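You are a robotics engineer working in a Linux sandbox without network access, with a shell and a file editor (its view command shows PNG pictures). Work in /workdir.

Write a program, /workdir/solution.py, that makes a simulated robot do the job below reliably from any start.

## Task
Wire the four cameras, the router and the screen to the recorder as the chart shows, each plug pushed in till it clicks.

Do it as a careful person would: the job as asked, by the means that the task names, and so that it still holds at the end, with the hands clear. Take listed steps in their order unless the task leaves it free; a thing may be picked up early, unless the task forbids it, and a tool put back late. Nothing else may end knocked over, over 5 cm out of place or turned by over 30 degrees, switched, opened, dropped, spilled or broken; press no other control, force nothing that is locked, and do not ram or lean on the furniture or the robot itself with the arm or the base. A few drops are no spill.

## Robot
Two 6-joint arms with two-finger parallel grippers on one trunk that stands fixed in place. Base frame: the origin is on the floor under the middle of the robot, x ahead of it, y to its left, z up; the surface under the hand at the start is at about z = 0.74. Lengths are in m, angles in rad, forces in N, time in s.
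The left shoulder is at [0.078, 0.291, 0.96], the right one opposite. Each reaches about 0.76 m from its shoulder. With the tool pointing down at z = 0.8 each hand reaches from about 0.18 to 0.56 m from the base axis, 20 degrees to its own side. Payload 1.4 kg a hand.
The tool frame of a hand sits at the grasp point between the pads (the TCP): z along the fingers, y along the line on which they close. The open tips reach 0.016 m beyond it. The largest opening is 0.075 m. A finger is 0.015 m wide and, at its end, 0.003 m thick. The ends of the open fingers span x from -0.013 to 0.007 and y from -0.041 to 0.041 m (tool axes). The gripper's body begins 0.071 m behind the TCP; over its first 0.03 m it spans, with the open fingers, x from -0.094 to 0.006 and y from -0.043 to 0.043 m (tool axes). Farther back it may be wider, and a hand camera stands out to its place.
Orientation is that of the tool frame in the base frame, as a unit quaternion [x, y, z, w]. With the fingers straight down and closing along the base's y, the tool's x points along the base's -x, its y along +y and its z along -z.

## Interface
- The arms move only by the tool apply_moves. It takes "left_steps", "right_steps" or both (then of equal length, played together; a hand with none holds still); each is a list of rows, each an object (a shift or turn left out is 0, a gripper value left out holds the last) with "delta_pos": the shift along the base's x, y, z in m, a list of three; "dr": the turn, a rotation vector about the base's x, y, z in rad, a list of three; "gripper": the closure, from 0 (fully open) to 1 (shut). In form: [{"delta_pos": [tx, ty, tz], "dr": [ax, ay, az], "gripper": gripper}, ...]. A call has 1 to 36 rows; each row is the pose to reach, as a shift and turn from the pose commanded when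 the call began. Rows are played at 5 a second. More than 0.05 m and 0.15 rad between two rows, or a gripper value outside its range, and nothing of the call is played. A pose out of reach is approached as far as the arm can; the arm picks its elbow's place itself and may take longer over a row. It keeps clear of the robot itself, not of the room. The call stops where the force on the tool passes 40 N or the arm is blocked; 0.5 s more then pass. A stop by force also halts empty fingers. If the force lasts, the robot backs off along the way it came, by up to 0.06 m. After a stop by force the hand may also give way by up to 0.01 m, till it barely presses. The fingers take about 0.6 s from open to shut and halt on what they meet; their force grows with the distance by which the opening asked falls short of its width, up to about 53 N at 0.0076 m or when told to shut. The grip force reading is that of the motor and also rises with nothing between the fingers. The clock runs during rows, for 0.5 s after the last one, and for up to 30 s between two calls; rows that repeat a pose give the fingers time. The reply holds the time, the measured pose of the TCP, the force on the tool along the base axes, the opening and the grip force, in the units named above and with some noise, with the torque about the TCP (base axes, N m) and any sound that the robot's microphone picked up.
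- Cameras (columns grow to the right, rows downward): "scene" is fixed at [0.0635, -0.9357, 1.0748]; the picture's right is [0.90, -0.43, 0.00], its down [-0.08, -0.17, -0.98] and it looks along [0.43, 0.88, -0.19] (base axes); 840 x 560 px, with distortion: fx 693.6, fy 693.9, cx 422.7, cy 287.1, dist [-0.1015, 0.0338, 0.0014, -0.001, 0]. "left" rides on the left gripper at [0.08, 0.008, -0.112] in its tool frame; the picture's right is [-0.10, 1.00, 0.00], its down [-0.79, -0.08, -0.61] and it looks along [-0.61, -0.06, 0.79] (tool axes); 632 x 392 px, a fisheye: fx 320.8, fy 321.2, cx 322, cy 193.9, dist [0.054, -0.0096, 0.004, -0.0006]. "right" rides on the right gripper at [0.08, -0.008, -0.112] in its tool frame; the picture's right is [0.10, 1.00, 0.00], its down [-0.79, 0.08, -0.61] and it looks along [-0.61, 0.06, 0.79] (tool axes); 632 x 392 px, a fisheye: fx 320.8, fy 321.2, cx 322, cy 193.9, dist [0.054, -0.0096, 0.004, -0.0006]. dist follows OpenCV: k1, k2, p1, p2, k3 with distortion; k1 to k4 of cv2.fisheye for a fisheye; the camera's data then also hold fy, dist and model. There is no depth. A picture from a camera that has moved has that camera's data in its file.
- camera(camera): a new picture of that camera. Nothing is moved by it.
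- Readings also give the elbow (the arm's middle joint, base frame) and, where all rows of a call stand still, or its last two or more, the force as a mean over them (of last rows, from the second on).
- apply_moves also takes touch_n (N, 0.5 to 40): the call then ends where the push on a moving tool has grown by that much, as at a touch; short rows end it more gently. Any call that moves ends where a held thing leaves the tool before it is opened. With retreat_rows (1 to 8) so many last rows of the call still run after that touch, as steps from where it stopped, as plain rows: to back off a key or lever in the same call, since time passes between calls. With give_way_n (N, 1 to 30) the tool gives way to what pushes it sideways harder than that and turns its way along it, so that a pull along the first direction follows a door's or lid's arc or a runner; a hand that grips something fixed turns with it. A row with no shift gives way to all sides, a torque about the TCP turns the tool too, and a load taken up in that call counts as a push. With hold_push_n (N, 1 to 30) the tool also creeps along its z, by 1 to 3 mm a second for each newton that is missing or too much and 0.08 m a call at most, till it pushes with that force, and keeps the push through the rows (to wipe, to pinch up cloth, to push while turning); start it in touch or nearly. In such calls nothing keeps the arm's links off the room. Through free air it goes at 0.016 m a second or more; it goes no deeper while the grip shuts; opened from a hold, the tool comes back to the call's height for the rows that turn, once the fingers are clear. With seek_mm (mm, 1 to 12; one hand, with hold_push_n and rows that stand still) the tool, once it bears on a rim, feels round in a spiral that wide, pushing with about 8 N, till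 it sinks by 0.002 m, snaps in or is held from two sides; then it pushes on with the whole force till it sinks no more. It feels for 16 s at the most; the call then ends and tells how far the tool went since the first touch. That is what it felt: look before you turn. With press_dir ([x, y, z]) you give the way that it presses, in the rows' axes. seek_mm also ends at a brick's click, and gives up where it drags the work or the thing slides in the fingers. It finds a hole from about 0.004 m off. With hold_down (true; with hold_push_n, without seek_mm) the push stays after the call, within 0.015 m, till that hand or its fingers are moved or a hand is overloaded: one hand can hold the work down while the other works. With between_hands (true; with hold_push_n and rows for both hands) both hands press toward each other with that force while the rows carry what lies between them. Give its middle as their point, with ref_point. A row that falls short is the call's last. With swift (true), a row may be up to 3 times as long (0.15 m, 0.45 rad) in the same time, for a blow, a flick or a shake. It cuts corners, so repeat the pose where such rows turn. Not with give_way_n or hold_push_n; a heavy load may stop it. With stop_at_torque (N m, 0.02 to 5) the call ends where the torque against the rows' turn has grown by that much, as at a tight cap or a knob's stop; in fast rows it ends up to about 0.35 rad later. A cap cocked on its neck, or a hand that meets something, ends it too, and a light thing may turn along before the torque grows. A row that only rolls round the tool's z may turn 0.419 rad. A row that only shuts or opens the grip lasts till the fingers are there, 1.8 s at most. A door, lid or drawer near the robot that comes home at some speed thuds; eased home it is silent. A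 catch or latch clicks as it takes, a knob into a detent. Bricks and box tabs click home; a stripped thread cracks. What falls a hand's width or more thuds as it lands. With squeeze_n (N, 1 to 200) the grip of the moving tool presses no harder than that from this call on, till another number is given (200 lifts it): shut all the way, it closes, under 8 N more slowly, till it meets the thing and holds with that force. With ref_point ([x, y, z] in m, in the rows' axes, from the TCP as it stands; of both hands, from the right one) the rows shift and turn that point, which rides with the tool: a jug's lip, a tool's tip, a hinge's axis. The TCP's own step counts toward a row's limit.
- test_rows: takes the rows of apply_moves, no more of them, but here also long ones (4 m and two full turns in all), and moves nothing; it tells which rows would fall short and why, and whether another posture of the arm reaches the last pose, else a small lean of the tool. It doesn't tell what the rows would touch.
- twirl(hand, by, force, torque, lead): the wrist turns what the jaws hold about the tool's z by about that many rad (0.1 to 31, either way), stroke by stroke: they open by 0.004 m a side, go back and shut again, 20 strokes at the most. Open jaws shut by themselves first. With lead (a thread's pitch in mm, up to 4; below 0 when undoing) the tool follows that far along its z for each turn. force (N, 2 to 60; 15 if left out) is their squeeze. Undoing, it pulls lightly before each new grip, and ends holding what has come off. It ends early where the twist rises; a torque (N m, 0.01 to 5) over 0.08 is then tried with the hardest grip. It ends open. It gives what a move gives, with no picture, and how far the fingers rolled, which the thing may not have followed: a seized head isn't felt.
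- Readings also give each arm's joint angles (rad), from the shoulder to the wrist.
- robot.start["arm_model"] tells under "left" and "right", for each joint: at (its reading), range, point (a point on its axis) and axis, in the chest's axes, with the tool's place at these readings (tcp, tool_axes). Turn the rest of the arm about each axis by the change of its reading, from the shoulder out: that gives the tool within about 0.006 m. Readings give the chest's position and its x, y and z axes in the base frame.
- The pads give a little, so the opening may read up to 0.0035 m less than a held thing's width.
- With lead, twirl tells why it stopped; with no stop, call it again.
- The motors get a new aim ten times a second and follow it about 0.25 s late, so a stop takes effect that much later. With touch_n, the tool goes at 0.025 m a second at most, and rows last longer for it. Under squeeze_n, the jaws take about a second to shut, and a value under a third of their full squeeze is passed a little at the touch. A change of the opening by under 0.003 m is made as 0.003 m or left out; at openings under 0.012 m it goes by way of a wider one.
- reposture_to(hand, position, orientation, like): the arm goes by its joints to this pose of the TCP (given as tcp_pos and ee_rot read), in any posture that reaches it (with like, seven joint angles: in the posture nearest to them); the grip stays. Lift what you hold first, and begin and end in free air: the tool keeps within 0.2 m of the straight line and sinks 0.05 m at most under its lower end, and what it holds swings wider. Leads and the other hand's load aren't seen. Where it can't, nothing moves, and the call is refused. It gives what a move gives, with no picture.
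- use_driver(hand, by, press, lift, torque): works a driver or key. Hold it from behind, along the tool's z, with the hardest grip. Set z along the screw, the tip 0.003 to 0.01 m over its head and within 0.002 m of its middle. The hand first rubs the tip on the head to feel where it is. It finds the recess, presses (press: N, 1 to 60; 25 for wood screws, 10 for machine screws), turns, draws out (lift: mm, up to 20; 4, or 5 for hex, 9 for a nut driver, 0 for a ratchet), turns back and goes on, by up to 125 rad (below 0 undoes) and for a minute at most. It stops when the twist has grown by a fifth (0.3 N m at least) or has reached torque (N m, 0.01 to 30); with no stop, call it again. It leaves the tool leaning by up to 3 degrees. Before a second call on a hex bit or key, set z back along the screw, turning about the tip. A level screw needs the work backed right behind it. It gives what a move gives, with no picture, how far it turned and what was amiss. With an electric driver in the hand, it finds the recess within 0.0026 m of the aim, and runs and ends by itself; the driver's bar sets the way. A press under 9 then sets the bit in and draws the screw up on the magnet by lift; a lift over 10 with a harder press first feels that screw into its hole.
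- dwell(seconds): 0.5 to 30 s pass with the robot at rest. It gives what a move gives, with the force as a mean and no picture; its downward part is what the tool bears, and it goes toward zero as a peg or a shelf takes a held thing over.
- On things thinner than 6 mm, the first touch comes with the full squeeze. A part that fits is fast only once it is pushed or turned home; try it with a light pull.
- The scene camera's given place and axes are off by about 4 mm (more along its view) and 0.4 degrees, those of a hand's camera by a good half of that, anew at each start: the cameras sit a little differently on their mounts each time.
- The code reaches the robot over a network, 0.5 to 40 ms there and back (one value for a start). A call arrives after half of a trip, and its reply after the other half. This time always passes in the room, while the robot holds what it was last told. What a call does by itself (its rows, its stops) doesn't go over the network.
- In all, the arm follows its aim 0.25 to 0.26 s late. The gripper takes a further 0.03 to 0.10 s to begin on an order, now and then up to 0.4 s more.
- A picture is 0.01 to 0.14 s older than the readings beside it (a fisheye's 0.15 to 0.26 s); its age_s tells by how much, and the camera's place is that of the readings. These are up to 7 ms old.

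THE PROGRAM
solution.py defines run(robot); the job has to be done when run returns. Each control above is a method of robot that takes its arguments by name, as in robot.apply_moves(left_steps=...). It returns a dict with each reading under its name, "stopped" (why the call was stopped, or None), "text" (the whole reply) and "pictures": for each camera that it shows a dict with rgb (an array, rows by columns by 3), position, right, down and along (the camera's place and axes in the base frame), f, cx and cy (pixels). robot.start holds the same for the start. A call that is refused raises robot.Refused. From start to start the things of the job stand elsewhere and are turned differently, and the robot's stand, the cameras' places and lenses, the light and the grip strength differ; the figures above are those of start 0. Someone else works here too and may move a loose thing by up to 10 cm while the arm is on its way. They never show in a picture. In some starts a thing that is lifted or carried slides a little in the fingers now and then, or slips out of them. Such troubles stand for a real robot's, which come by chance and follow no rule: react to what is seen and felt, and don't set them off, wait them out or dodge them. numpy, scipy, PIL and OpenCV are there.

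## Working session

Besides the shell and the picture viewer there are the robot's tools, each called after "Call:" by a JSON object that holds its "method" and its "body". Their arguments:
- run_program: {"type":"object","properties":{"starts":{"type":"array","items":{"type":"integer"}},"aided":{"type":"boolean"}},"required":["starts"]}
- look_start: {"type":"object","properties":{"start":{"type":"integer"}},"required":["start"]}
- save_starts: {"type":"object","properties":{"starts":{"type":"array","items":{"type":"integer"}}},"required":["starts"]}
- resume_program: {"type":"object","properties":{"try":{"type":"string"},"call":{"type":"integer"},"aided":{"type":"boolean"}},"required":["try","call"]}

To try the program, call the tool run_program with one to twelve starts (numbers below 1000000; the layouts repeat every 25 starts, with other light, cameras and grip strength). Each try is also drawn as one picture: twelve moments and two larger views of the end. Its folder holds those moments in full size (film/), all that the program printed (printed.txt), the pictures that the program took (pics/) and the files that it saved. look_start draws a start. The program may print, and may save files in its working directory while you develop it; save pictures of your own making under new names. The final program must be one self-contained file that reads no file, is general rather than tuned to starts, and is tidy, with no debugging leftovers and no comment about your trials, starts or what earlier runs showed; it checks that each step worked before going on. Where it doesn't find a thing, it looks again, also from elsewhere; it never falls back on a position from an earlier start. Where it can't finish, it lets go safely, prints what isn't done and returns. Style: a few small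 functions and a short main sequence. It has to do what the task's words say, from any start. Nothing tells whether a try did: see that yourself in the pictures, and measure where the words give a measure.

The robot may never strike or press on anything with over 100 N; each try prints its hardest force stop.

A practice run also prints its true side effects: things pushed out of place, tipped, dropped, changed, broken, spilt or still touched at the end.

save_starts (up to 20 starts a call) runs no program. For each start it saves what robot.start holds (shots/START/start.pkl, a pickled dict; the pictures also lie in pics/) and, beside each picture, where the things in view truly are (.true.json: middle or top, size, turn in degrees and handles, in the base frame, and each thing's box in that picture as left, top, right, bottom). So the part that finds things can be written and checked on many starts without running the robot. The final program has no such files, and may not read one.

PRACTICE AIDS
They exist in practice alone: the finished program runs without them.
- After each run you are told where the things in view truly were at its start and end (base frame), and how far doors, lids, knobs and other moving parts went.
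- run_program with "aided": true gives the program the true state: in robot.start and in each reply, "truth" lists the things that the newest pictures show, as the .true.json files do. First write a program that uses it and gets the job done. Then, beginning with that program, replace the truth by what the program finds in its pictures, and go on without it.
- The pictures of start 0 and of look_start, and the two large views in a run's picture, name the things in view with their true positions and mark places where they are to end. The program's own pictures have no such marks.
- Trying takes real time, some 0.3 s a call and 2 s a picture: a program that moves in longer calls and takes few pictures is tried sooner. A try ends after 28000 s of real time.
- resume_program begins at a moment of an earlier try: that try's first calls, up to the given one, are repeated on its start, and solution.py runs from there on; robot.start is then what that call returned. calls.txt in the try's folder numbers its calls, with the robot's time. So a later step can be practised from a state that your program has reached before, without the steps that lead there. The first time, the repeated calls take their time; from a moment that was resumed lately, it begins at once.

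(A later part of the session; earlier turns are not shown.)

```bash
cd /workdir && cat src/40_plugs.py src/45_held.py
```

```text
# ---------------------------------------------------------------- plugs in pictures

@dataclass(frozen=True)
class Shape:
    """A plug about the middle of its body: x toward the nose, y across its wide face."""
    half: tuple          # half length, width and height of the body
    corner: float        # radius of the body's edges
    boot: tuple          # length of the conical boot, its radius at the body and at the cord
    nose: float          # length of the metal nose
    nose_top: float      # half its height


NETWORK_PLUG = Shape((.014, .008, .0065), .002, (.012, .0051, .003), .013, .004)
SCREEN_PLUG = Shape((.014, .010, .0065), .002, (.012, .0051, .003), .010, .0023)
LYING_Z = .0065  # height of the middle of a plug that lies flat


def shape_of(colour):
    return SCREEN_PLUG if colour == "black" else NETWORK_PLUG


def outline(shape, eye):
    """Points on a plug's outline as seen from eye, their outward normals, and which lie on the boot."""
    core = np.array(shape.half) - shape.corner
    points, normals = [], []
    for along, (i, j) in enumerate([(1, 2), (0, 2), (0, 1)]):
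        for a, b in product((-1, 1), repeat=2):
            if (a * eye[i] > core[i]) != (b * eye[j] > core[j]):
                edge = np.zeros((int(core[along] / .0006) + 1, 3))
                edge[:, along], edge[:, i], edge[:, j] = np.linspace(-1, 1, len(edge)), a, b
                normal = unit(np.cross(np.eye(3)[along], edge[0] * core - eye))
                normal *= np.sign(normal @ (edge[0] * core))
                points.append(edge * core + shape.corner * normal)
                normals.append(np.tile(normal, (len(edge), 1)))
    body = sum(map(len, points))
    share = np.linspace(.1, .95, 10)[:, None]
    spine = (-shape.half[0] - share * shape.boot[0]) * (1, 0, 0)
    for side in (-1, 1):
        normal = side * unit(np.cross((1, 0, 0), eye))
        points.append(spine + (shape.boot[1] + share * (shape.boot[2] - shape.boot[1])) * normal)
        normals.append(np.tile(normal, (len(share), 1)))
    points, normals = np.vstack(points), np.vstack(normals)
    boot = np.arange(len(points)) >= body
    beside_body = ((points - eye) @ normals[:body].T).max(axis=1) > shape.corner + .001
    shown = ~boot | beside_body
    return points[shown], normals[shown], boot[shown]


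def before_stem(eye, points):
    """Which of these points are seen against the plug's own boot or nose."""
    stem = np.array([(-.0165, .0045), (-.02, .004), (-.024, .0035), (.0185, .006), (.0215, .006)])
    offsets = np.cross(unit(points - eye)[:, None], stem[:, :1] * (1, 0, 0) - eye)
    return (np.linalg.norm(offsets, axis=2) < stem[:, 1]).any(axis=1)


def wood_colour(view):
    """The colour of the bare table in this view."""
    spots = [(x, y, 0) for x in np.arange(-.3, -.02, .01) for y in np.arange(-.45, .45, .01)]
    pixels = view.pixels(spots)
    colours = sample(view.smooth, pixels)[sample(view.clear, pixels) > .5]
    return np.median(colours, axis=0) if len(colours) > 20 else np.array([190., 160, 120])


def paleness(r, g, b):
    """How far each pixel is on the way from the yellowish wood around it (0) to grey (1)."""
    pale = (b - g) / .3
    wood = ((abs(pale) < .45) & (abs(r - g) < .15) & (g > -.8)).astype(np.float32)
    around = [cv2.blur(cv2.blur(layer, (41, 41)), (41, 41)) for layer in (pale * wood, wood)]
    return pale - around[0] / (around[1] + .02)


def likeness(view, colour):
    """For each pixel, from 0 to 1, how much it looks like a lead of this colour."""
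    if colour not in view.likenesses:
        wood = np.log(wood_colour(view) + 10).astype(np.float32)
        r, g, b = np.moveaxis(view.shades - wood, 2, 0)
        tint = wood[0] - wood[2]
        margins = {"blue": lambda: [(b - r - tint - .35) / .3, (b - g - .6 * tint - .1) / .2],
                   "green": lambda: [(g - r - .4 * tint - .2) / .25, (g - b + .6 * tint - .2) / .2],
                   "red": lambda: [(r - g - .5) / .3],
                   "yellow": lambda: [(g - b - .38) / .3, 1.8 - abs(r - g - .05) / .2, (g + 1) / .3],
                   "white": lambda: [(paleness(r, g, b) - .28) / .25, (b + .4) / .2, (r + .7) / .2, (.3 - r + g) / .1],
                   "black": lambda: [(-r - .9) / .4, (-g - .8) / .4, (-b - .55) / .4, 2 - abs(r - g + .3 * tint) / .2]}
        view.likenesses[colour] = np.clip(.5 + np.min(margins[colour](), axis=0), 0, 1).astype(np.float32)
    return view.likenesses[colour]


def lead_mask(view, colour):
    """1 where a pixel belongs to a long stretch of this colour, rather than to a glint or a speck of shadow."""
    if colour not in view.leads:
        mask = (likeness(view, colour) * view.clear > .4).astype(np.uint8)
        if colour in ("white", "black"):  # the blurred rim of a blue or green lead looks grey
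            mask &= cv2.dilate(likeness(view, "blue") + likeness(view, "green"), np.ones((5, 5))) < .7
        mask = cv2.morphologyEx(mask, cv2.MORPH_OPEN, np.ones((2, 2)))
        _, labels, boxes, _ = cv2.connectedComponentsWithStats(mask)
        view.leads[colour] = (mask * (np.hypot(*boxes[:, 2:4].T) > 35)[labels]).astype(np.float32)
    return view.leads[colour]


def covered(views, colours, points, unseen=.5):
    """For each point, whether a lead of these colours lies there in the newest view that shows it."""
    result = np.full(np.shape(points)[:-1], unseen)
    for view in views:
        pixels = view.pixels(points)
        shown = (sample(view.clear, pixels) > .5) & (np.linalg.norm(points - view.pose.p, axis=-1) < .45)
        result = np.where(shown, np.max([sample(lead_mask(view, colour), pixels) for colour in colours], axis=0), result)
    return result


def find_edges(view, colour, pose, reach):
    """For points on the plug's expected outline, the nearby edges in the picture."""
    points, normals, _ = outline(shape_of(colour), pose.inverse()(view.pose.p))
    at = view.pixels(pose(points))
    out = unit(view.pixels(pose(points + 1e-4 * normals)) - at)
    offsets = np.arange(-reach - 2, reach + 2.1, .5)
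    line = at[:, None] + offsets[:, None] * out[:, None]
    colours, like = sample(view.smooth, line), sample(likeness(view, colour), line)
    contrast = np.linalg.norm(colours[:, 6:-2] - colours[:, 2:-6], axis=2)
    drop = np.clip(like[:, :-8] - like[:, 8:], 0, 1)
    rows = np.arange(len(points))
    best = np.clip((contrast * np.minimum(drop, .4)).argmax(axis=1), 1, contrast.shape[1] - 2)
    before, peak, after = (contrast[rows, best + k] for k in (-1, 0, 1))
    found = at + (offsets[best + 4] + .5 * np.clip(peak_offset(before, peak, after), -1, 1))[:, None] * out
    shown = sample(view.clear, at) > .5
    good = shown & (drop[rows, best] > .25) & (peak > 8) & (peak >= np.maximum(before, after))
    return points[good], found[good], out[good], shown.sum()


def fit_plug(views, colour, about, spread, reaches):
    """Fit the plug's outline to the views, near the pose about with this spread in its own axes.

    Returns its pose and the share of the outline that was found.
    """
    step, prior = np.zeros(6), np.diag(np.array(spread) ** -2.)
    for reach in reaches:
        edges = [(view, *find_edges(view, colour, about.nudged(step), reach)) for view in views]

        def misfit(s):
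            trial = about.nudged(s)
            return np.concatenate([((view.pixels(trial(points)) - found) * out).sum(axis=1)
                                   for view, points, found, out, _ in edges])

        if len(misfit(step)) < 8:
            return about, 0.
        step, _ = robust_fit(lambda s: misfit(s) / (.2 + .15 * reach), step, prior, 4)
    return about.nudged(step), (abs(misfit(step)) < 1).sum() / sum(edge[-1] for edge in edges)


def nose_contrast(view, shape, pose, shifts):
    """From 0 to 1, how much the metal nose, whatever it mirrors, stands out from what is beside it."""
    spine = np.array([(shape.half[0] + share * shape.nose, 0, .002) for share in (.55, .7, .85)])
    aside = .0105 * unit(np.cross((1, 0, 0), pose.inverse()(view.pose.p)))
    metal, *beside = (sample(view.shades, view.pixels(pose(spine + k * aside)) + shifts[:, None]) for k in (0, -1, 1))
    step = np.linalg.norm(beside - metal, axis=3).min(axis=0)
    return (step ** 2 / (step ** 2 + .02)).mean(axis=1)


def outline_contrast(view, colour, pose, shifts):
    """How well the colour fills the plug's outline, and no more, for each shift of it in the picture."""
    shape, eye = shape_of(colour), pose.inverse()(view.pose.p)
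    points, normals, boot = outline(shape, eye)
    cord = [(-shape.half[0] - back, 0, 0) for back in (.004, .009, .014, .017, .02, .023)]
    ahead = [(shape.half[0] + front, 0, 0) for front in (.018, .021, .024)]
    inner, outer, behind, before = (sample(likeness(view, colour), view.pixels(pose(p)) + shifts[:, None])
                                    for p in (points - .0015 * normals, points + .002 * normals, cord, ahead))
    fill = inner - np.where(before_stem(eye, points + .002 * normals) & ~boot, .15, .9) * outer
    return .55 * fill[:, ~boot].mean(axis=1) + .18 * fill[:, boot].sum(axis=1) / max(boot.sum(), 1) \
        + .17 * behind.mean(axis=1) - .12 * before.mean(axis=1) + .12 * nose_contrast(view, shape, pose, shifts)


@dataclass
class Sighting:
    pose: Pose
    quality: float
    view: View

    @property
    def lying(self):
        return level(self.pose.p, self.pose.heading)


def best_fills(view, colour, spot, yaws, steps):
    """For a plug that lies near this spot, and for each yaw: how well it can fit, and where."""
    scale = np.linalg.norm(spot - view.pose.p) / view.focal[0]
    shifts = np.array(list(product(steps / scale, repeat=2)))
    scores = np.array([outline_contrast(view, colour, level(spot, yaw), shifts) for yaw in yaws])
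    return scores.max(axis=1), view.at_height(view.pixels(spot) + shifts[scores.argmax(axis=1)], LYING_Z)


def sight(view, colour, spot, yaw):
    """Fit a plug that lies about so."""
    yaws = yaw + np.linspace(-.16, .16, 5)
    scores, places = best_fills(view, colour, spot, yaws, np.linspace(-.004, .004, 9))
    guess = level(places[scores.argmax()], yaws[scores.argmax()])
    pose, found = fit_plug([view], colour, guess, (.005, .005, .0003, .05, .02, .2), (3, 2))
    return Sighting(pose, (found + outline_contrast(view, colour, pose, np.zeros((1, 2)))[0]) / 2, view)


def spot_plugs(view, colour, near=None):
    """Loose plugs of this colour that the view shows on the table, the clearest first."""
    mask = (likeness(view, colour) * view.clear > .5).astype(np.uint8)
    thickness = cv2.distanceTransform(np.pad(cv2.medianBlur(mask, 3), 1), cv2.DIST_L2, 5)[1:-1, 1:-1]
    rows, columns = np.nonzero((thickness > 2.9) & (thickness >= cv2.dilate(thickness, np.ones((7, 7)))))
    spots = view.at_height(np.c_[columns, rows], LYING_Z)
    scale = np.linalg.norm(spots - view.pose.p, axis=1) / view.focal[0]
    radius = thickness[rows, columns] * scale
    likely = (radius > .0042) & (radius < .015) & (spots[:, 0] < -.005) & (spots[:, 0] > -.4) & (scale < .0015)
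    if near is not None:
        likely &= np.linalg.norm(spots - near, axis=1) < .035
    yaws = np.linspace(-np.pi, np.pi, 24, endpoint=False)
    tried, sightings = [], []
    for spot in spots[likely][np.argsort(-radius[likely])]:
        if len(tried) > 11 or any(np.linalg.norm(spot - other) < .012 for other in tried):
            continue
        tried.append(spot)
        scores, places = best_fills(view, colour, spot, yaws, np.linspace(-.009, .009, 11))
        for i in (scores.argmax(), max((scores.argmax() + np.arange(11, 14)) % 24, key=lambda i: scores[i])):
            if scores[i] > max(.45, scores.max() - .15):
                sightings.append(sight(view, colour, places[i], yaws[i]))
    return distinct([s for s in sightings if s.quality > .55 and s.pose.p[0] < -.005])


def distinct(sightings):
    kept = []
    for sighting in sorted(sightings, key=lambda s: -s.quality):
        if all(np.linalg.norm(sighting.pose.p - other.pose.p) > .014 for other in kept):
            kept.append(sighting)
    return kept


def cord_places(views, colour, plug):
    """Places along a lying plug's cord, in the plug's frame, each with its distance along the cord."""
    at, heading, bends = -.026, 0., np.linspace(-.5, .5, 21)
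    for length in np.arange(.038, .24, .012):
        rays = at - np.outer(np.exp(1j * (heading + bends)), np.linspace(.003, .024, 8))
        like = covered(views, [colour], plug(flat(rays, -.003)), 0.).mean(axis=1)
        if like.max() < .3:
            return
        heading += np.average(bends, weights=np.exp(15 * like - 3 * abs(bends)))
        at -= .012 * np.exp(1j * heading)
        yield level(flat(at, -.003), heading), length

# ---------------------------------------------------------------- a plug between the fingers
# Poses in this part are in the frame of the hand's own camera, where a held plug stands still.

REAR_EDGES = ["top", "bottom", "left", "right", "boot"]


@lru_cache(None)
def edges_from_behind(shape):
    """The edges of a held plug that its own hand's camera sees: for each, points and their normals."""
    x, y, z = shape.half
    across, up = np.linspace(-y + .0025, y - .0025, 14), np.linspace(-z + .002, z - .002, 10)
    along = np.linspace(-x + .004, x - .002, 12)
    rim = np.array([(0, np.sin(a), np.cos(a)) for a in np.linspace(-1.6, 1.6, 14)])
    edges = dict(top=([(-x + .0014, a, z - .0001) for a in across], (0, 0, 1)),
                 bottom=([(-x + .0008, a, -z + .0003) for a in 1.15 * across if abs(a) > .004], (0, 0, -1)),
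                 left=([(-x + .002, y, a) for a in up], (0, 1, 0)),
                 right=([(-x + .002, -y, a) for a in up], (0, -1, 0)),
                 boot=(rim * shape.boot[1] - (x, 0, 0), rim),
                 left_flank=([(a, y, z - .002) for a in along], (0, 1, 0)),
                 right_flank=([(a, -y, z - .002) for a in along], (0, -1, 0)),
                 front=([(x - .0014, a, z - .0001) for a in across], (0, 0, 1)),
                 tip=([(x + shape.nose, .8 * a, shape.nose_top) for a in across], (0, 0, 1)))
    return {name: (np.array(points), np.broadcast_to(normals, np.shape(points)))
            for name, (points, normals) in edges.items()}


def edge_pixels(view, plug, edge):
    """Where an edge lies in the picture, and the way out across it."""
    at = view.pixels(plug(edge[0]), Pose())
    return at, unit(view.pixels(plug(edge[0] + 1e-4 * edge[1]), Pose()) - at)


def edge_strength(views, plug, edge, shifts):
    """From 0 to 1, how plainly all views show one even edge there, for each shift of it in the picture."""
    at, out = edge_pixels(views[0], plug, edge)
    at = at + shifts[:, None]
    steps = np.array([sample(view.shades, at + out) - sample(view.shades, at - out) for view in views])
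    steps = np.linalg.norm(np.median(steps, axis=2), axis=2)
    strengths = steps / (steps + .2)
    return (strengths.mean(axis=0) + strengths.min(axis=0)) / 2


def colour_share(views, colour, pixels, shifts):
    return np.mean([sample(likeness(view, colour), pixels + shifts[:, None]) for view in views], axis=(0, 2))


def colour_drop(views, colour, plug, edge, shifts):
    """How much more of the colour lies just inside an edge than just outside it."""
    at, out = edge_pixels(views[0], plug, edge)
    return colour_share(views, colour, at - 3 * out, shifts) - colour_share(views, colour, at + 3 * out, shifts)


def rear_fits(views, colour, plug, reach, asides):
    """For shifts of a held plug up the picture: the best move, that move in pixels and how well the rear fits."""
    shape = shape_of(colour)
    edges, rear = edges_from_behind(shape), plug((-shape.half[0], 0, 0))
    ups = np.arange(-reach, reach, .0003)
    moves = np.array(list(product(ups, asides))) @ [unit(np.cross(rear, plug.R[:, 1])), plug.R[:, 1]]
    shifts = views[0].pixels(rear + moves, Pose()) - views[0].pixels(rear, Pose())
    face = [(-shape.half[0], a * (shape.half[1] - .002), b) for a in (-1, 1) for b in np.linspace(-.0045, .0045, 5)]
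    score = .7 * np.mean([edge_strength(views, plug, edges[name], shifts) for name in REAR_EDGES], axis=0) \
        + .15 * colour_share(views, colour, views[0].pixels(plug(face), Pose()), shifts) \
        + .15 * colour_drop(views, colour, plug, edges["bottom"], shifts)
    best = score.reshape(len(ups), -1).argmax(axis=1) + len(asides) * np.arange(len(ups))
    return moves[best], shifts[best], score[best]


def front_edges(shape, plug):
    """The body's front edge and, where it stands out beyond that, the end of the nose."""
    eye = plug.inverse().p
    slope = (eye[2] - shape.half[2]) / (shape.half[0] - eye[0])
    return ["front", "tip"] if shape.nose * slope - shape.half[2] + shape.nose_top > .0012 else ["front"]


def front_fits(views, colour, plug, shifts):
    edges = edges_from_behind(shape_of(colour))
    strengths = [edge_strength(views, plug, edges[name], shifts) for name in front_edges(shape_of(colour), plug)]
    return .85 * np.mean(strengths, axis=0) + .15 * colour_drop(views, colour, plug, edges["front"], shifts)


def tipped(plug, shape, pitch, yaw=0.):
    """A plug turned nose down, and to the left, about its rear face."""
    rear = Pose((-shape.half[0], 0, 0))
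    return plug * rear * Pose(R=turn([0, pitch, yaw])) * rear.inverse()


def refine_held(views, colour, plug):
    """Fit the edges of a held plug finely; between the pads it can only shift and pitch."""
    names = REAR_EDGES + ["left_flank", "right_flank"] + front_edges(shape_of(colour), plug)
    prior = np.diag(np.array((.0001, .002, .002, .004, .1, .004)) ** -2.)
    offsets = np.arange(-1.5, 1.6, .25)
    found = []
    for view, name in product(views, names):
        edge = edges_from_behind(shape_of(colour))[name]
        at, out = edge_pixels(view, plug, edge)
        line = sample(view.smooth, at[:, None] + np.arange(-2, 2.1, .25)[:, None] * out[:, None])
        steps = np.linalg.norm(line[:, 4:] - line[:, :-4], axis=2)
        best = steps.argmax(axis=1)
        good = (best > 0) & (best < len(offsets) - 1) & (steps.max(axis=1) > 6)
        found.append(np.c_[edge[0], at + offsets[best][:, None] * out, out][good])
    points, pixels, out = np.split(np.vstack(found), (3, 5), axis=1)

    def misfit(step):
        return ((views[0].pixels(plug.nudged(step)(points), Pose()) - pixels) * out).sum(axis=1) / .5

    return plug.nudged(robust_fit(misfit, np.zeros(6), prior)[0]) if len(points) else plug


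def see_held(views, colour, expected):
    """The pose of a held plug, and from 0 to 1 how plainly the views show it."""
    shape = shape_of(colour)
    moves, shifts, rear = rear_fits(views, colour, expected, .012, np.arange(-.0036, .0037, .0004))
    rear = rear * (rear >= maximum_filter1d(rear, 7))
    eye = expected.inverse().p - (-shape.half[0], 0, shape.half[2])
    pitches = np.arange(-.6, max(np.arctan2(eye[2], -eye[0]) - .07, 0), .01)
    front = np.array([front_fits(views, colour, tipped(expected, shape, pitch), shifts) for pitch in pitches])
    score = rear + .6 * front - .035 * np.log1p((pitches[:, None] / .08) ** 2)
    i, j = np.unravel_index(score.argmax(), score.shape)
    plug = tipped(expected, shape, pitches[i]).shifted(*moves[j])
    return refine_held(views, colour, plug), min(rear[j], front[i, j])
```

```bash
cd /workdir && cat src/50_arm.py src/60_pick.py
```

```text
# ---------------------------------------------------------------- moving an arm

class Setback(Exception):
    """A step did not work; the plug has to be looked for anew."""


def fell_short(reply):
    return bool(reply.get("stopped")) or "out of reach" in reply.get("text", "")


class Arm:
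    """One arm, moved by true poses in the bench frame."""

    STIFFNESS = np.array([80, 80, 80, 10, 10, 10])         # N m for each rad that a motor lags its aim
    GIVE = np.array([.11, .11, .11, .022, .04, .02])       # how far a link yields for each rad of that lag
    SWAY = .021                                            # the same of the stand, for the wrist's lag
    BACKLASH = np.array([.002, 0, 0, 0, .001, .001])
    LAG = np.array([.0065, .017, .009, .002, .008, .008])  # how far friction holds a moving link back
    TRIM = np.array([.012, .015, .015, .03, .03, .03])     # the most that one move corrects the aim by
    MOST_LAG = .47                                         # beyond this the arm counts as blocked

    def __init__(self, robot, side):
        self.robot, self.side = robot, side
        self.sign = 1 if side == "left" else -1
        self.model = ArmModel(robot.start, side)
        self.aim = self.motors = self.model.q
        self.slack = np.zeros(6)
        self.clicks = 0
        self.read(robot.start)

    def read(self, reply):
        motors = np.array(reply[self.side + "_joint angles"])[JOINTS]
        position, J = slopes(lambda angles: self.model.read_tool(angles).p, motors)
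        motors += J.T @ np.linalg.solve(J @ J.T + .02 * np.eye(3), reply[self.side + "_tcp_pos"] - position)
        if fell_short(reply):
            self.aim = motors
        self.slack = np.clip(self.slack + motors - self.motors, -self.BACKLASH, self.BACKLASH)
        self.motors, self.lag, self.clock = motors, self.aim - motors, reply["t"]
        self.model.moved_to(motors - self.slack - self.GIVE * self.lag, -self.SWAY * self.lag[3])
        self.opening, self.squeeze = reply[self.side + "_width"], reply[self.side + "_grasp_force"]
        self.clicks += any(sound in str(reply.get("heard")) for sound in ("snap", "click"))

    @property
    def tool(self):
        return self.model.tool(self.model.q)

    @property
    def shoulder(self):
        return (self.model.bench().inverse() * Pose(self.model.points[0])).spot

    def leeway(self, tool):
        return self.model.leeway(self.model.solve(tool))

    def leeway_above(self, tool):
        """The lesser leeway of this pose and of the one aloft over it."""
        leeway = self.leeway(tool)
        return min(leeway, self.leeway(self.aloft(tool))) if leeway > 0 else leeway

    def angles(self, tool):
        """The joint angles for a pose near the present one."""
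        q = self.model.solve(tool, self.model.q)
        if q is None:
            raise Setback("the arm does not reach")
        return q

    def aloft(self, tool):
        """The nearest pose above and before this one from which the hand can travel freely."""
        tool = Pose((min(tool.p[0], -.08), tool.p[1], max(tool.p[2], .085)), tool.R)
        tool = tool.shifted(x=-max(0, tool(hand_points(WIDE_OPEN))[:, 0].max() + .005))
        balls = self.model.BALLS
        before, above = ((self.model.bench() * tool)(balls[:, :3])[:, ::2] - self.model.STAND_EDGE).T
        reach = (balls[:, 3] + .015) ** 2 - np.maximum(before, 0) ** 2
        return tool.shifted(z=np.max(np.sqrt(abs(reach)) - above, where=reach > 0, initial=0))

    def picture(self):
        picture = self.robot.camera(camera=self.side)["pictures"][self.side]
        return View(picture, self.model.camera(), self.model.mount(), self.opening)

    def look(self):
        view = self.picture()
        self.model.learn(view)
        return view

    def rows(self, a, b):
        """Poses from one set of joint angles to another, each no farther from the last than a row may be."""
        end = self.model.read_tool(b)
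        step = self.model.read_tool(a).step_to(end)
        if np.linalg.norm(step[:3]) < .049 and np.linalg.norm(step[3:]) < .145:
            return [end]
        return self.rows(a, (a + b) / 2) + self.rows((a + b) / 2, b)

    def play(self, aims, opening=None):
        """Send the motors through these joint angles; tell whether nothing stopped them."""
        poses = [self.model.read_tool(self.aim)]
        for a, b in zip([self.aim] + aims, aims):
            poses += self.rows(a, b)
        grip = {} if opening is None else {"gripper": float(np.clip(1 - opening / WIDE_OPEN, 0, 1))}
        for first in range(0, len(poses) - 1, 36):
            start, *later = poses[first:first + 37]
            rows = [{"delta_pos": (pose.p - start.p).tolist(), "dr": turn_vector(pose.R @ start.R.T).tolist(), **grip}
                    for pose in later]
            reply = self.robot.apply_moves(**{self.side + "_steps": rows})
            if fell_short(reply):
                break
        self.aim = aims[-1]
        self.read(reply)
        return not fell_short(reply)

    def set_fingers(self, opening):
        self.play([self.aim] * 3, opening)

    def aims_for(self, angles):
        """Aims that lead the joints through these angles by as much as friction holds them back."""
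        side, aims = np.clip((self.aim - self.model.q) / self.LAG, -1, 1), []
        for a, b in zip([self.model.q] + angles, angles):
            side = np.clip(side + (b - a) / .0015, -1, 1)
            aims.append(b + side * self.LAG)
        return aims

    def follow(self, angles, opening=None, free=True):
        """Go through these joint angles; what is left over after a move in free air corrects the next."""
        arrived = self.play(self.aims_for(angles + angles[-1:]), opening)
        if arrived and free:
            self.aim = self.aim + .8 * np.clip(self.model.q - angles[-1], -self.TRIM, self.TRIM)
        return arrived

    def glide(self, angles, opening=None, free=True):
        """Go from the first of these joint angles through the others, easing into the last."""
        end, before = angles[-1], angles[-2:][0]
        return self.follow(angles[1:-1] + [end + share * (before - end) for share in (.4, .1, 0)], opening, free)

    def trace(self, q, path, stride=.035):
        """Joint angles from q along straight lines through these poses, and whether they get to the last."""
        angles, last = [q], self.model.tool(q)
        for goal in path:
            step = last.step_to(goal)
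            count = int(max(np.linalg.norm(step[:3]) / stride, np.linalg.norm(step[3:]) / .11) + .95)
            for share in np.linspace(0, 1, max(count, goal is path[-1]) + 1)[1:]:
                q = self.model.solve(last.nudged(step * share), angles[-1])
                if self.model.leeway(q) > .02:
                    angles.append(q)
            last = goal
        return angles, q is angles[-1]

    def move(self, *path, stride=.035, free=True):
        """Go through these poses in straight lines, as far as the arm can; tell whether it got there."""
        angles, reached = self.trace(self.model.q, path, stride)
        return self.glide(angles, free=free) and reached

    def route(self, path):
        """Joint angles that lead over everything on the table to the path's first pose and along it, or None."""
        model, start, end = self.model, self.aloft(self.tool), self.aloft(path[0])
        up, over = (Pose((*low.p[:2], high.p[2]), low.R) for low, high in ((self.tool, start), (path[0], end)))
        there = model.solve(end)
        if model.leeway(there) < .03:
            return None
        (leaving, _), (arriving, reached) = self.trace(model.q, (up, start)), self.trace(there, (over, *path))
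        count = int(max(abs(there - leaving[-1]).max() / .12, np.linalg.norm(end.p - start.p) / .035))
        crossing = [model.solve(self.aloft(model.tool(q)), q) for q in np.linspace(leaving[-1], there, count + 2)[1:-1]]
        angles = leaving + [q for q in crossing if model.leeway(q) > .02] + arriving
        return [a for a, b in zip(angles, angles[1:]) if abs(a - b).max() > .001] + angles[-1:] if reached else None

    def creep(self, goal, run_up):
        """Come to a pose finely: every joint ends on a slow, steady turn."""
        q = self.angles(goal)
        run = q - self.angles(goal.shifted(*run_up))
        run = np.copysign(np.maximum(abs(run), .016), run)
        self.follow([q - share * run for share in np.r_[1, np.linspace(1, 0, 8)]])

    def strain(self, point):
        """How far the aims have to lead for this point of the tool to push along x with one newton."""
        lag = slopes(lambda q: self.model.tool(q)(point), self.model.q)[1][0] / self.STIFFNESS
        return lag * (1 + self.GIVE) - self.SWAY * lag[3] * np.eye(6)[1]

    def push(self, poses, point, first, last):
        """Go through these poses, pushing along x at this point with a force that runs from first to last."""
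        strain = self.strain(point)
        forces = np.minimum(np.linspace(first, last, len(poses) + 1)[1:], self.MOST_LAG / abs(strain).max())
        aims = self.aims_for([self.angles(pose) for pose in poses])
        return self.play([aim + force * strain for aim, force in zip(aims, forces)])


# ---------------------------------------------------------------- keeping clear

# Boxes (lowest and highest corner) round the devices, the cameras' heads, the screen, the aerials and the chart.
FIXTURES = [((0, -.43, 0), (.3, .41, .075)), ((.013, .26, 0), (.3, .395, .165)), ((.013, -.415, 0), (.3, -.28, .165)),
            ((.043, -.275, 0), (.3, -.14, .182)), ((.057, .165, 0), (.3, .24, .133)), ((.128, -.43, 0), (.3, .41, .45))]


@lru_cache(None)
def hand_points(opening):
    """Points all over the fingers, the gripper's body and its camera, in the tool frame."""
    points = list(product(np.linspace(-.094, .006, 7), np.linspace(-.043, .043, 7), (-.071, -.101)))
    points += product((-.075, -.045, -.015), (-.03, 0, .03), (-.13, -.16, -.2))
    points += product((.068, .085, .1), (-.022, 0, .022), (-.102, -.118, -.134))
    for z in np.linspace(.016, -.064, 11):
        front = np.interp(-z, (-.016, 0, .035, .057), (-.004, -.013, -.048, -.094))
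        thickness = np.interp(-z, (-.016, .056), (.003, .026))
        for share, side, outer in product(np.linspace(0, 1, 6), (-1, 1), (0, 1)):
            y = side * (opening / 2 + outer * thickness * (1 - .6 * share))
            points.append((.006 + share * (front - .006), y, z))
    return np.array(points)


class Cell:
    """Both arms, the sockets that they have filled or begun to fill, and where the loose plugs were last seen."""

    def __init__(self, robot):
        self.arms = [Arm(robot, side) for side in ("left", "right")]
        self.busy = None
        self.filled, self.begun = set(), set()
        self.last_seen = {}
        self.views = []

    def from_base(self, x):
        """The x in the bench frame of what is this far ahead of the robot's middle."""
        return x - self.arms[0].model.bench().p[0]

    def clearance(self, tool, opening):
        """The least distance from the hand to the devices and to the plugs in them."""
        plugs = [((-.042, SOCKET_Y[name] - .01, .038), (0, SOCKET_Y[name] + .01, .052)) for name in self.filled]
        boxes = np.array(FIXTURES + plugs)
        points = tool(hand_points(round(opening, 3)))[:, None]
        return np.maximum(boxes[:, 0] - points, points - boxes[:, 1]).max(axis=2).min()

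    def travel(self, arm, *path, opening=None):
        """Bring a hand to the path's first pose and along it; tell whether it got there."""
        angles = arm.route(path)
        if angles and self.busy is not arm:
            self.park()
            self.busy = arm
        return bool(angles) and arm.glide(angles, opening)

    def look_from(self, arm, pose, opening=WIDE_OPEN):
        """Add the view from this pose to the present views; tell whether the hand got there."""
        arrived = self.travel(arm, arm.aloft(pose), opening=opening)
        if arrived:
            self.views.append(arm.look())
        return arrived

    def park(self):
        """Take the arm that has been working out of the other's way."""
        if self.busy:
            any(self.travel(self.busy, parked(self.busy)) for _ in range(3))
        self.busy = None


def parked(arm):
    """A pose where a hand is clear of everything."""
    return arm.model.bench().inverse() * tool_pose((.3, arm.sign * .42, .97), arm.sign * .3, .2)


def find_devices(cell, arm):
    """Let an arm find the row of devices and learn its own errors; tell whether it did."""
    for x, y, tilt in ((.31, .16, .7), (.28, .1, .8), (.33, .22, .6), (.26, .2, .9)):
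        arm.move(arm.model.bench().inverse() * tool_pose((x, arm.sign * y - .05, .93), 0, tilt))
        if arm.model.find_bench(arm.picture()):
            cell.busy = arm
            for x, y, yaw, tilt in ((-.14, .1, -.8, .6), (-.2, .05, 0, .3), (-.14, .22, .5, .6)):
                cell.look_from(arm, tool_pose((x, arm.sign * y, .13), arm.sign * yaw, tilt))
            cell.park()
            return True
    return False


# ---------------------------------------------------------------- finding a plug

@dataclass
class Job:
    """A socket, the colour of the lead that belongs in it, and how the attempts at it have gone."""
    colour: str
    socket: str
    attempts: int = 0
    laid: bool = False     # whether its plug has been laid down to be taken anew
    failed_part: str = ""  # the part, body or cord, that the last attempt gripped in vain

    @property
    def shape(self):
        return shape_of(self.colour)

    @property
    def other_colours(self):
        return set(CHART) - {self.colour}

    def plug_at(self, depth):
        """The pose of a plug whose nose is this deep in the socket."""
        return Pose((depth - self.shape.nose - self.shape.half[0], SOCKET_Y[self.socket], SOCKET_Z))

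    def whims(self):
        """Numbers that spread more widely with each attempt, to -1 and 1, so that other ways get their turn."""
        chance, spread = np.random.default_rng(self.attempts), np.clip(.25 * (self.attempts - 1), 0, 1)
        while True:
            yield chance.uniform(-spread, spread)


def table_spots(cell):
    return (np.arange(cell.from_base(.19), -.02, .003) + 1j * np.arange(-.48, .48, .003)[:, None])


def cord_end(cell, job):
    """Where the lead's cord runs farthest back over the table, as the sighting of a plug that may hide beyond."""
    spots = table_spots(cell)
    spots = spots[covered(cell.views, [job.colour], flat(spots, .003), 0.) > .5]
    if not len(spots):
        raise Setback("the lead is not in sight")
    end = spots[(spots * np.exp(1.5j * next(job.whims()))).real.argmin()]
    heading = np.angle(end - spots[abs(abs(spots - end) - .025).argmin()])
    return Sighting(level(flat(end + .026 * np.exp(1j * heading), LYING_Z), heading), 0., cell.views[-1])


def survey(cell, job):
    """Look over the table, from one place after another, till the loose plugs of the lead are seen."""
< truncated lines 313-340 >
... if job.socket == max(CHART[job.colour], key=SOCKET_Y.get) else from_right[0]


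# ---------------------------------------------------------------- taking a plug

PAD = np.array([0, 0, .012])  # the spot between the fingertips that holds a plug's middle
TILTS = (.76, .68, .58, .45, .25, 0, -.3)


@lru_cache(None)
def grip_on(yaw=0., tilt=TILTS[0]):
    """The tool in the frame of the place that it grips."""
    return tool_pose((0, 0, 0), yaw, tilt) * Pose(-PAD)


def can_plug_in(cell, arm, grip, job, margin):
    """Whether this arm, with its tool placed so on the plug, can bring the plug home."""
    along, _, above = grip(PAD)
    if not (abs(along) < .0075 and above < .0045 and .3 < grip.R[0, 2] < .785 and grip.R[1, 1] > 0):
        return False
    home, before = (job.plug_at(depth) * grip for depth in (job.shape.nose, -.05))
    return cell.clearance(home, .026) > margin and min(arm.leeway(home), arm.leeway(arm.aloft(before))) > .1


def arm_for(cell, job):
    """The arm that reaches the socket; of two, the one that is at work."""
    return max(cell.arms, key=lambda arm: (can_plug_in(cell, arm, grip_on(), job, 0), arm is cell.busy))


@dataclass
class Grasp:
    arm: Arm
    opening: float
    yaw: float = 0.
    tilt: float = TILTS[0]
    place: Pose = Pose()  # where the fingers shut, in the plug's frame
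    behind: float = 0.    # how far along the cord that is; zero on the plug's body
    direct: bool = False  # whether the plug can go from this grasp into its socket
    lean: float = 0.      # roll and yaw of the hand against the lying plug, to keep off the devices;
    twist: float = 0.     # the plug comes round to the fingers as they shut

    @property
    def grip(self):
        return grip_on(self.yaw, self.tilt)

    @property
    def part(self):
        return "cord" if self.behind else "body"

    def tool(self, plug, above=0., ahead=0.):
        """The tool at the lying plug, or this far back along its way in and forward along the lead."""
        leaning = plug * self.place * level((ahead, 0, 0), self.twist) * Pose(R=turn([self.lean, 0, 0]))
        tool, up = leaning * self.grip, leaning.R[:, 2]
        sunk = max(0, -tool(hand_points(round(self.opening, 3)))[:, 2].min())
        return tool.shifted(*(above + sunk / up[2]) * up)


def hazard(cell, job, place, width, opening):
    """How much lies where the fingertips would come down, and of other leads that they would catch between them."""
    along, across = np.linspace(-.008, .008, 9), np.arange(width / 2 + .004, opening / 2 + .006, .0015)
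    beside = place([(x, side * y, .0035 - place.p[2]) for x in along for y in across for side in (-1, 1)])
    hanging = np.linspace(0, np.interp(place.p[0], (-.14, -.05), (.003, .03)) * bool(cell.filled), 3)
    between = place(list(product(1.4 * along, (-width / 3, 0, width / 3), .4 * width + hanging)))
    return .08 * covered(cell.views, CHART, beside).sum() \
        + min(9, 50 * covered(cell.views, job.other_colours, between).mean())


def places_to_grip(cell, job, sighting):
    """Cost, opening, place and distance behind the plug for grips on its body, and on its cord to pull it clear."""
    body = 2 * job.shape.half[1]
    places = [(2 + 15 * length, place, length, .007, .022)
              for place, length in cord_places(cell.views, job.colour, sighting.lying)]
    if sighting.quality:
        places += [((along / .008) ** 2 + 40 * (.018 - gap), Pose((along, 0, 0)), 0, body, body + gap)
                   for along in (0, -.004, .004, -.009, .009) for gap in (.018, .012, .008)]
    return [(cost + hazard(cell, job, sighting.lying * place, width, opening), opening, place, length)
            for cost, place, length, width, opening in places]


def grasps(cell, job, sighting):
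    """Ways to take the plug, with their costs."""
    whims = job.whims()
    twists = dict(body=(0, -.15, .15, -.3, .3), cord=(0, -.5, .5))
    stances = {part: [(4 * abs(lean) + 2 * abs(twist) + .5 * next(whims), lean, twist)
                      for lean, twist in product((0, -.15, .15, -.35, .35), twists[part])] for part in twists}
    for cost, opening, place, length in places_to_grip(cell, job, sighting):
        cost += next(whims)
        for arm, yaw, tilt in product(cell.arms, (0, np.pi), TILTS):
            plain = Grasp(arm, opening, yaw, tilt, place, length)
            plain.direct = can_plug_in(cell, arm, place * plain.grip, job, .004)
            effort = 2 * abs(tilt - .7) if plain.direct else 5 + 2 * abs(tilt - .25) + yaw / 4
            effort += 10 * (plain.part == job.failed_part) + .3 * (arm is not cell.busy)
            for awkward, lean, twist in stances[plain.part]:
                yield cost + effort + awkward, replace(plain, opening=opening + .01 * abs(twist), lean=lean, twist=twist)


def best_grasp(cell, job, sighting):
    """The plainest way to take the plug for which there is room and reach."""
    plug, best, least, hopeless = sighting.lying, None, np.inf, set()
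    for cost, grasp in sorted(grasps(cell, job, sighting), key=lambda pair: pair[0]):
        arm = grasp.arm
        kind = arm, grasp.yaw, grasp.tilt, grasp.lean, grasp.twist, round(grasp.behind / .03)
        if cost > least or kind in hopeless:
            continue
        room = min(cell.clearance(grasp.tool(plug, above), grasp.opening) for above in (0, .03, .06))
        leeway = arm.leeway_above(grasp.tool(plug)) if room > .003 else 1
        cost += 8 * excess(.2, leeway) + 100 * excess(.007, room)
        if room < -.008 or leeway < .06:
            hopeless.add(kind)
        elif room > .003 and cost < least:
            best, least = grasp, cost
    if best is None:
        raise Setback("no hand can get at the plug")
    return best


def look_closely(cell, job, sighting):
    """See the plug again from right above it."""
    grasp, plug = best_grasp(cell, job, sighting), sighting.lying
    above = tool_pose((*(plug * grasp.place).p[:2], .09), tool_yaw(grasp.tool(plug)), .25)
    if not any(cell.look_from(grasp.arm, pose, .06) for pose in (above, grasp.tool(plug))):
        raise Setback("the way to the plug is barred")
    again = [s for s in spot_plugs(cell.views[-1], job.colour, plug.p) if abs(s.pose.spot - plug.spot) < .018]
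    return (again + [sighting])[0]


def look_last(arm, job, sighting):
    """From just above the plug, see that it is still there; returns its pose, tipped if its cord lifts its rear."""
    view, plug = arm.look(), sighting.lying
    spine = view.pixels(plug([(x, 0, 0) for x in np.linspace(-.012, .012, 9)]))
    if sample(likeness(view, job.colour), spine).mean() < .2:
        raise Setback("the plug is not where it was seen")
    fit, found = fit_plug([sighting.view, view], job.colour, plug, (.004, .004, .002, .04, .1, .1), (5, 3, 2))
    pitch = np.clip(-fit.R[2, 0] - .05, 0, .12)
    return level(fit.p, fit.heading) * Pose(R=turn([0, pitch, 0])) if found > .45 else plug


def set_down(grasp, plug):
    """Lower the hand round the plug till the fingertips just touch the table."""
    arm, plug = grasp.arm, plug.shifted(z=-.003)
    goal = grasp.tool(plug, -.001)
    arm.move(grasp.tool(plug, .012), goal, stride=.005, free=False)
    miss = goal.p - arm.tool.p
    if np.linalg.norm(miss) > .002:
        arm.move(goal.shifted(*np.clip(miss, -.003, .003)), free=False)


def take(cell, job, sighting):
    """Grip the plug and lift it; by its cord, it is first drawn back from under what lies on it."""
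    sighting = look_closely(cell, job, sighting)
    grasp, plug = best_grasp(cell, job, sighting), sighting.lying
    arm, job.failed_part, cell.last_seen[job.colour] = grasp.arm, grasp.part, plug.spot
    if not cell.travel(arm, grasp.tool(plug, .06), grasp.tool(plug, .025), opening=grasp.opening):
        raise Setback("the way to the plug is barred")
    if grasp.part == "body":
        plug = look_last(arm, job, sighting)
    set_down(grasp, plug)
    between = Pose(arm.tool.inverse()(plug(grasp.place.p)) * (1, 0, 1), grasp.grip.R.T)
    arm.set_fingers(0)
    if not .001 < arm.opening < (2 * job.shape.half[1] + .003 if grasp.part == "body" else .009):
        raise Setback("the fingers did not close on the lead alone")
    drawn = [grasp.tool(plug, above, -.05) for above in (.012, .04)]
    if grasp.part == "body" or min(cell.clearance(tool, .01) for tool in drawn) < .005:
        drawn = [grasp.tool(plug, .04)]
    arm.move(*drawn, stride=.015)
    return Held(job, grasp, plug, between * grasp.place.inverse())


class Held:
    """A plug between the fingers, and where it sits there."""

    def __init__(self, job, grasp, taken_from, in_tool):
        self.job, self.grasp, self.taken_from = job, grasp, taken_from
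        self.arm, self.shape, self.views = grasp.arm, job.shape, []
        self.in_camera = self.as_gripped = self.arm.model.mount().inverse() * in_tool

    @property
    def grip(self):
        return (self.arm.model.mount() * self.in_camera).inverse()

    @property
    def nose(self):
        """The tip of the nose in the tool frame."""
        return self.grip.inverse()((self.shape.half[0] + self.shape.nose, 0, 0))

    @property
    def nose_error(self):
        """Where the tip of the nose is, from the middle of the socket's mouth."""
        return self.arm.tool(self.nose) - (0, SOCKET_Y[self.job.socket], SOCKET_Z)

    @property
    def depth(self):
        return self.nose_error[0]

    def tool_at(self, depth, aside=0., up=0.):
        """The tool's pose that puts the nose so before or into the socket."""
        return self.job.plug_at(depth).shifted(0, aside, up) * self.grip

    def gripped(self):
        return self.arm.squeeze > 15 and .0095 < self.arm.opening < 2 * self.shape.half[1] + .003

    def check(self):
        if not self.gripped():
            raise Setback("the plug slipped out of the fingers")

    def on_edge(self):
        return self.gripped() and self.arm.opening < 2 * self.shape.half[2] + .0005

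    def measure(self):
        """See where the plug sits in the fingers; tell whether it was seen well."""
        plug, plainness = see_held(self.views, self.job.colour, self.as_gripped)
        self.in_camera = plug
        return plainness > .35 and self.as_gripped.step_to(plug)[4] > -.25

    def move_on(self, length):
        """Take the plug to sit this much farther forward, on the same line of sight."""
        sight_line = unit(self.in_camera.p)
        shift = sight_line * length / (sight_line @ self.in_camera.R[:, 0])
        self.as_gripped = self.as_gripped.shifted(*shift)
        self.in_camera = refine_held(self.views, self.job.colour, self.in_camera.shifted(*shift))

    def slip(self, view):
        """How far the plug's rear has moved in the fingers since it was measured."""
        moves, _, scores = rear_fits([view], self.job.colour, self.in_camera, .009, [0])
        return moves[(scores - .06 * (np.linalg.norm(moves, axis=1) > .002)).argmax()]


# ---------------------------------------------------------------- carrying a plug and laying it down

def carry(cell, held, *path):
    """Travel with a plug in short legs, and back again if a cord draws taut; tell whether it got there."""
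    arm = held.arm
    angles = arm.route(path) or []
    for first in range(0, len(angles) - 1, 3):
        if not arm.glide(angles[first:first + 4], free=first + 4 >= len(angles)):
            return False
        if abs(arm.lag).max() > min(.13 + .02 * held.job.attempts, .3):
            cell.travel(arm, held.grasp.tool(held.taken_from, .01))
            raise Setback("a cord holds the plug back")
    return bool(angles)


def elbow_room(cell, job, spots):
    """How far these spots are from other leads, from the cords that hang out of sockets and from the unseen."""
    table = table_spots(cell)
    taken = table[covered(cell.views, job.other_colours, flat(table, .003)) > .4]
    hanging = [complex(x, SOCKET_Y[name]) for name in cell.filled for x in np.arange(-.11, 0, .005)]
    return cKDTree(flat(np.r_[taken, hanging, 0j], 0)).query(flat(spots, 0))[0]


def places_to_lay(cell, held):
    """Poses for a plug, best first: in the open, toward its socket, and handy for the arm that takes it next."""
    job, was, taker = held.job, held.taken_from, arm_for(cell, held.job)
    grid = np.meshgrid(np.arange(-.25, -.075, .012), np.arange(-.35, .351, .0125), np.arange(-3, 3.1, .3))
    x, y, yaw = (values.ravel() for values in grid)
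    spot = x + 1j * y
    room = elbow_room(cell, job, spot[:, None] + np.outer(np.exp(1j * yaw), (-.03, -.015, 0, .015))).min(axis=1)
    cost = 150 * excess(.04, room) + 25 * excess(.05, abs(spot - was.spot)) + 4 * abs(spot - was.spot)
    cost += 3 * abs(spot - complex(-.14, SOCKET_Y[job.socket] + .1 * next(job.whims())))
    cost += .6 * abs(wrap(yaw - was.heading)) + 3 * excess(abs(wrap(yaw - np.angle(spot - taker.shoulder))), .5)
    cost += 40 * excess(cell.from_base(.35), x)
    for arm in {taker, held.arm}:
        cost += 60 * excess(abs(spot - arm.shoulder), .44)
    for socket in cell.filled & set(CHART[job.colour]):
        anchor = complex(-.04, SOCKET_Y[socket])
        cost += 80 * excess(abs(spot - anchor), max(abs(was.spot - anchor), .25 if held.grasp.behind else .36))
    return (level((x[k], y[k], LYING_Z + .002), yaw[k]) for k in np.argsort(cost))


def way_down(cell, held):
    """Poses of the tool that lay the plug in a good place; one that was gripped on edge is rolled flat."""
    arm, grasp, barred = held.arm, held.grasp, Counter()
    roll = held.on_edge() * (-1.) ** held.job.attempts
    for plug, lean in product(places_to_lay(cell, held), (roll, -roll) if roll else (0,)):
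        barred[plug.heading, lean] += 1
        if barred[plug.heading, lean] > 20 and barred[plug.heading, lean] % 15:
            continue
        laying = Grasp(arm, .03, grasp.yaw, min(grasp.tilt, .58), Pose((-grasp.behind, 0, 0)), lean=lean)
        way = [laying.tool(plug, 0, ahead).shifted(z=z)
               for ahead, z in ((.04 if grasp.behind else -.03, .025), (0, .015), (0, 0))]
        if all(cell.clearance(tool, .03) > .01 and arm.leeway_above(tool) > .1 for tool in way[::2]) and arm.route(way):
            return way
    raise Setback("there is no place to lay the plug")


def let_go(arm):
    arm.set_fingers(arm.opening + .012)
    arm.move(arm.tool.shifted(z=.035), stride=.012)


def lay_down(cell, held):
    """Lay the plug down where it can be taken better, after a look at that place."""
    arm = held.arm
    carry(cell, held, arm.aloft(way_down(cell, held)[0]))
    cell.views.append(arm.look())
    *way, end = way_down(cell, held)
    if not (carry(cell, held, *way) and arm.move(end, stride=.006, free=False)):
        raise Setback("the plug could not be laid where it should")
    let_go(arm)
    cell.last_seen[held.job.colour] = end.spot + held.grasp.behind * np.exp(1j * (tool_yaw(end) - held.grasp.yaw))
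    held.job.laid = True
```

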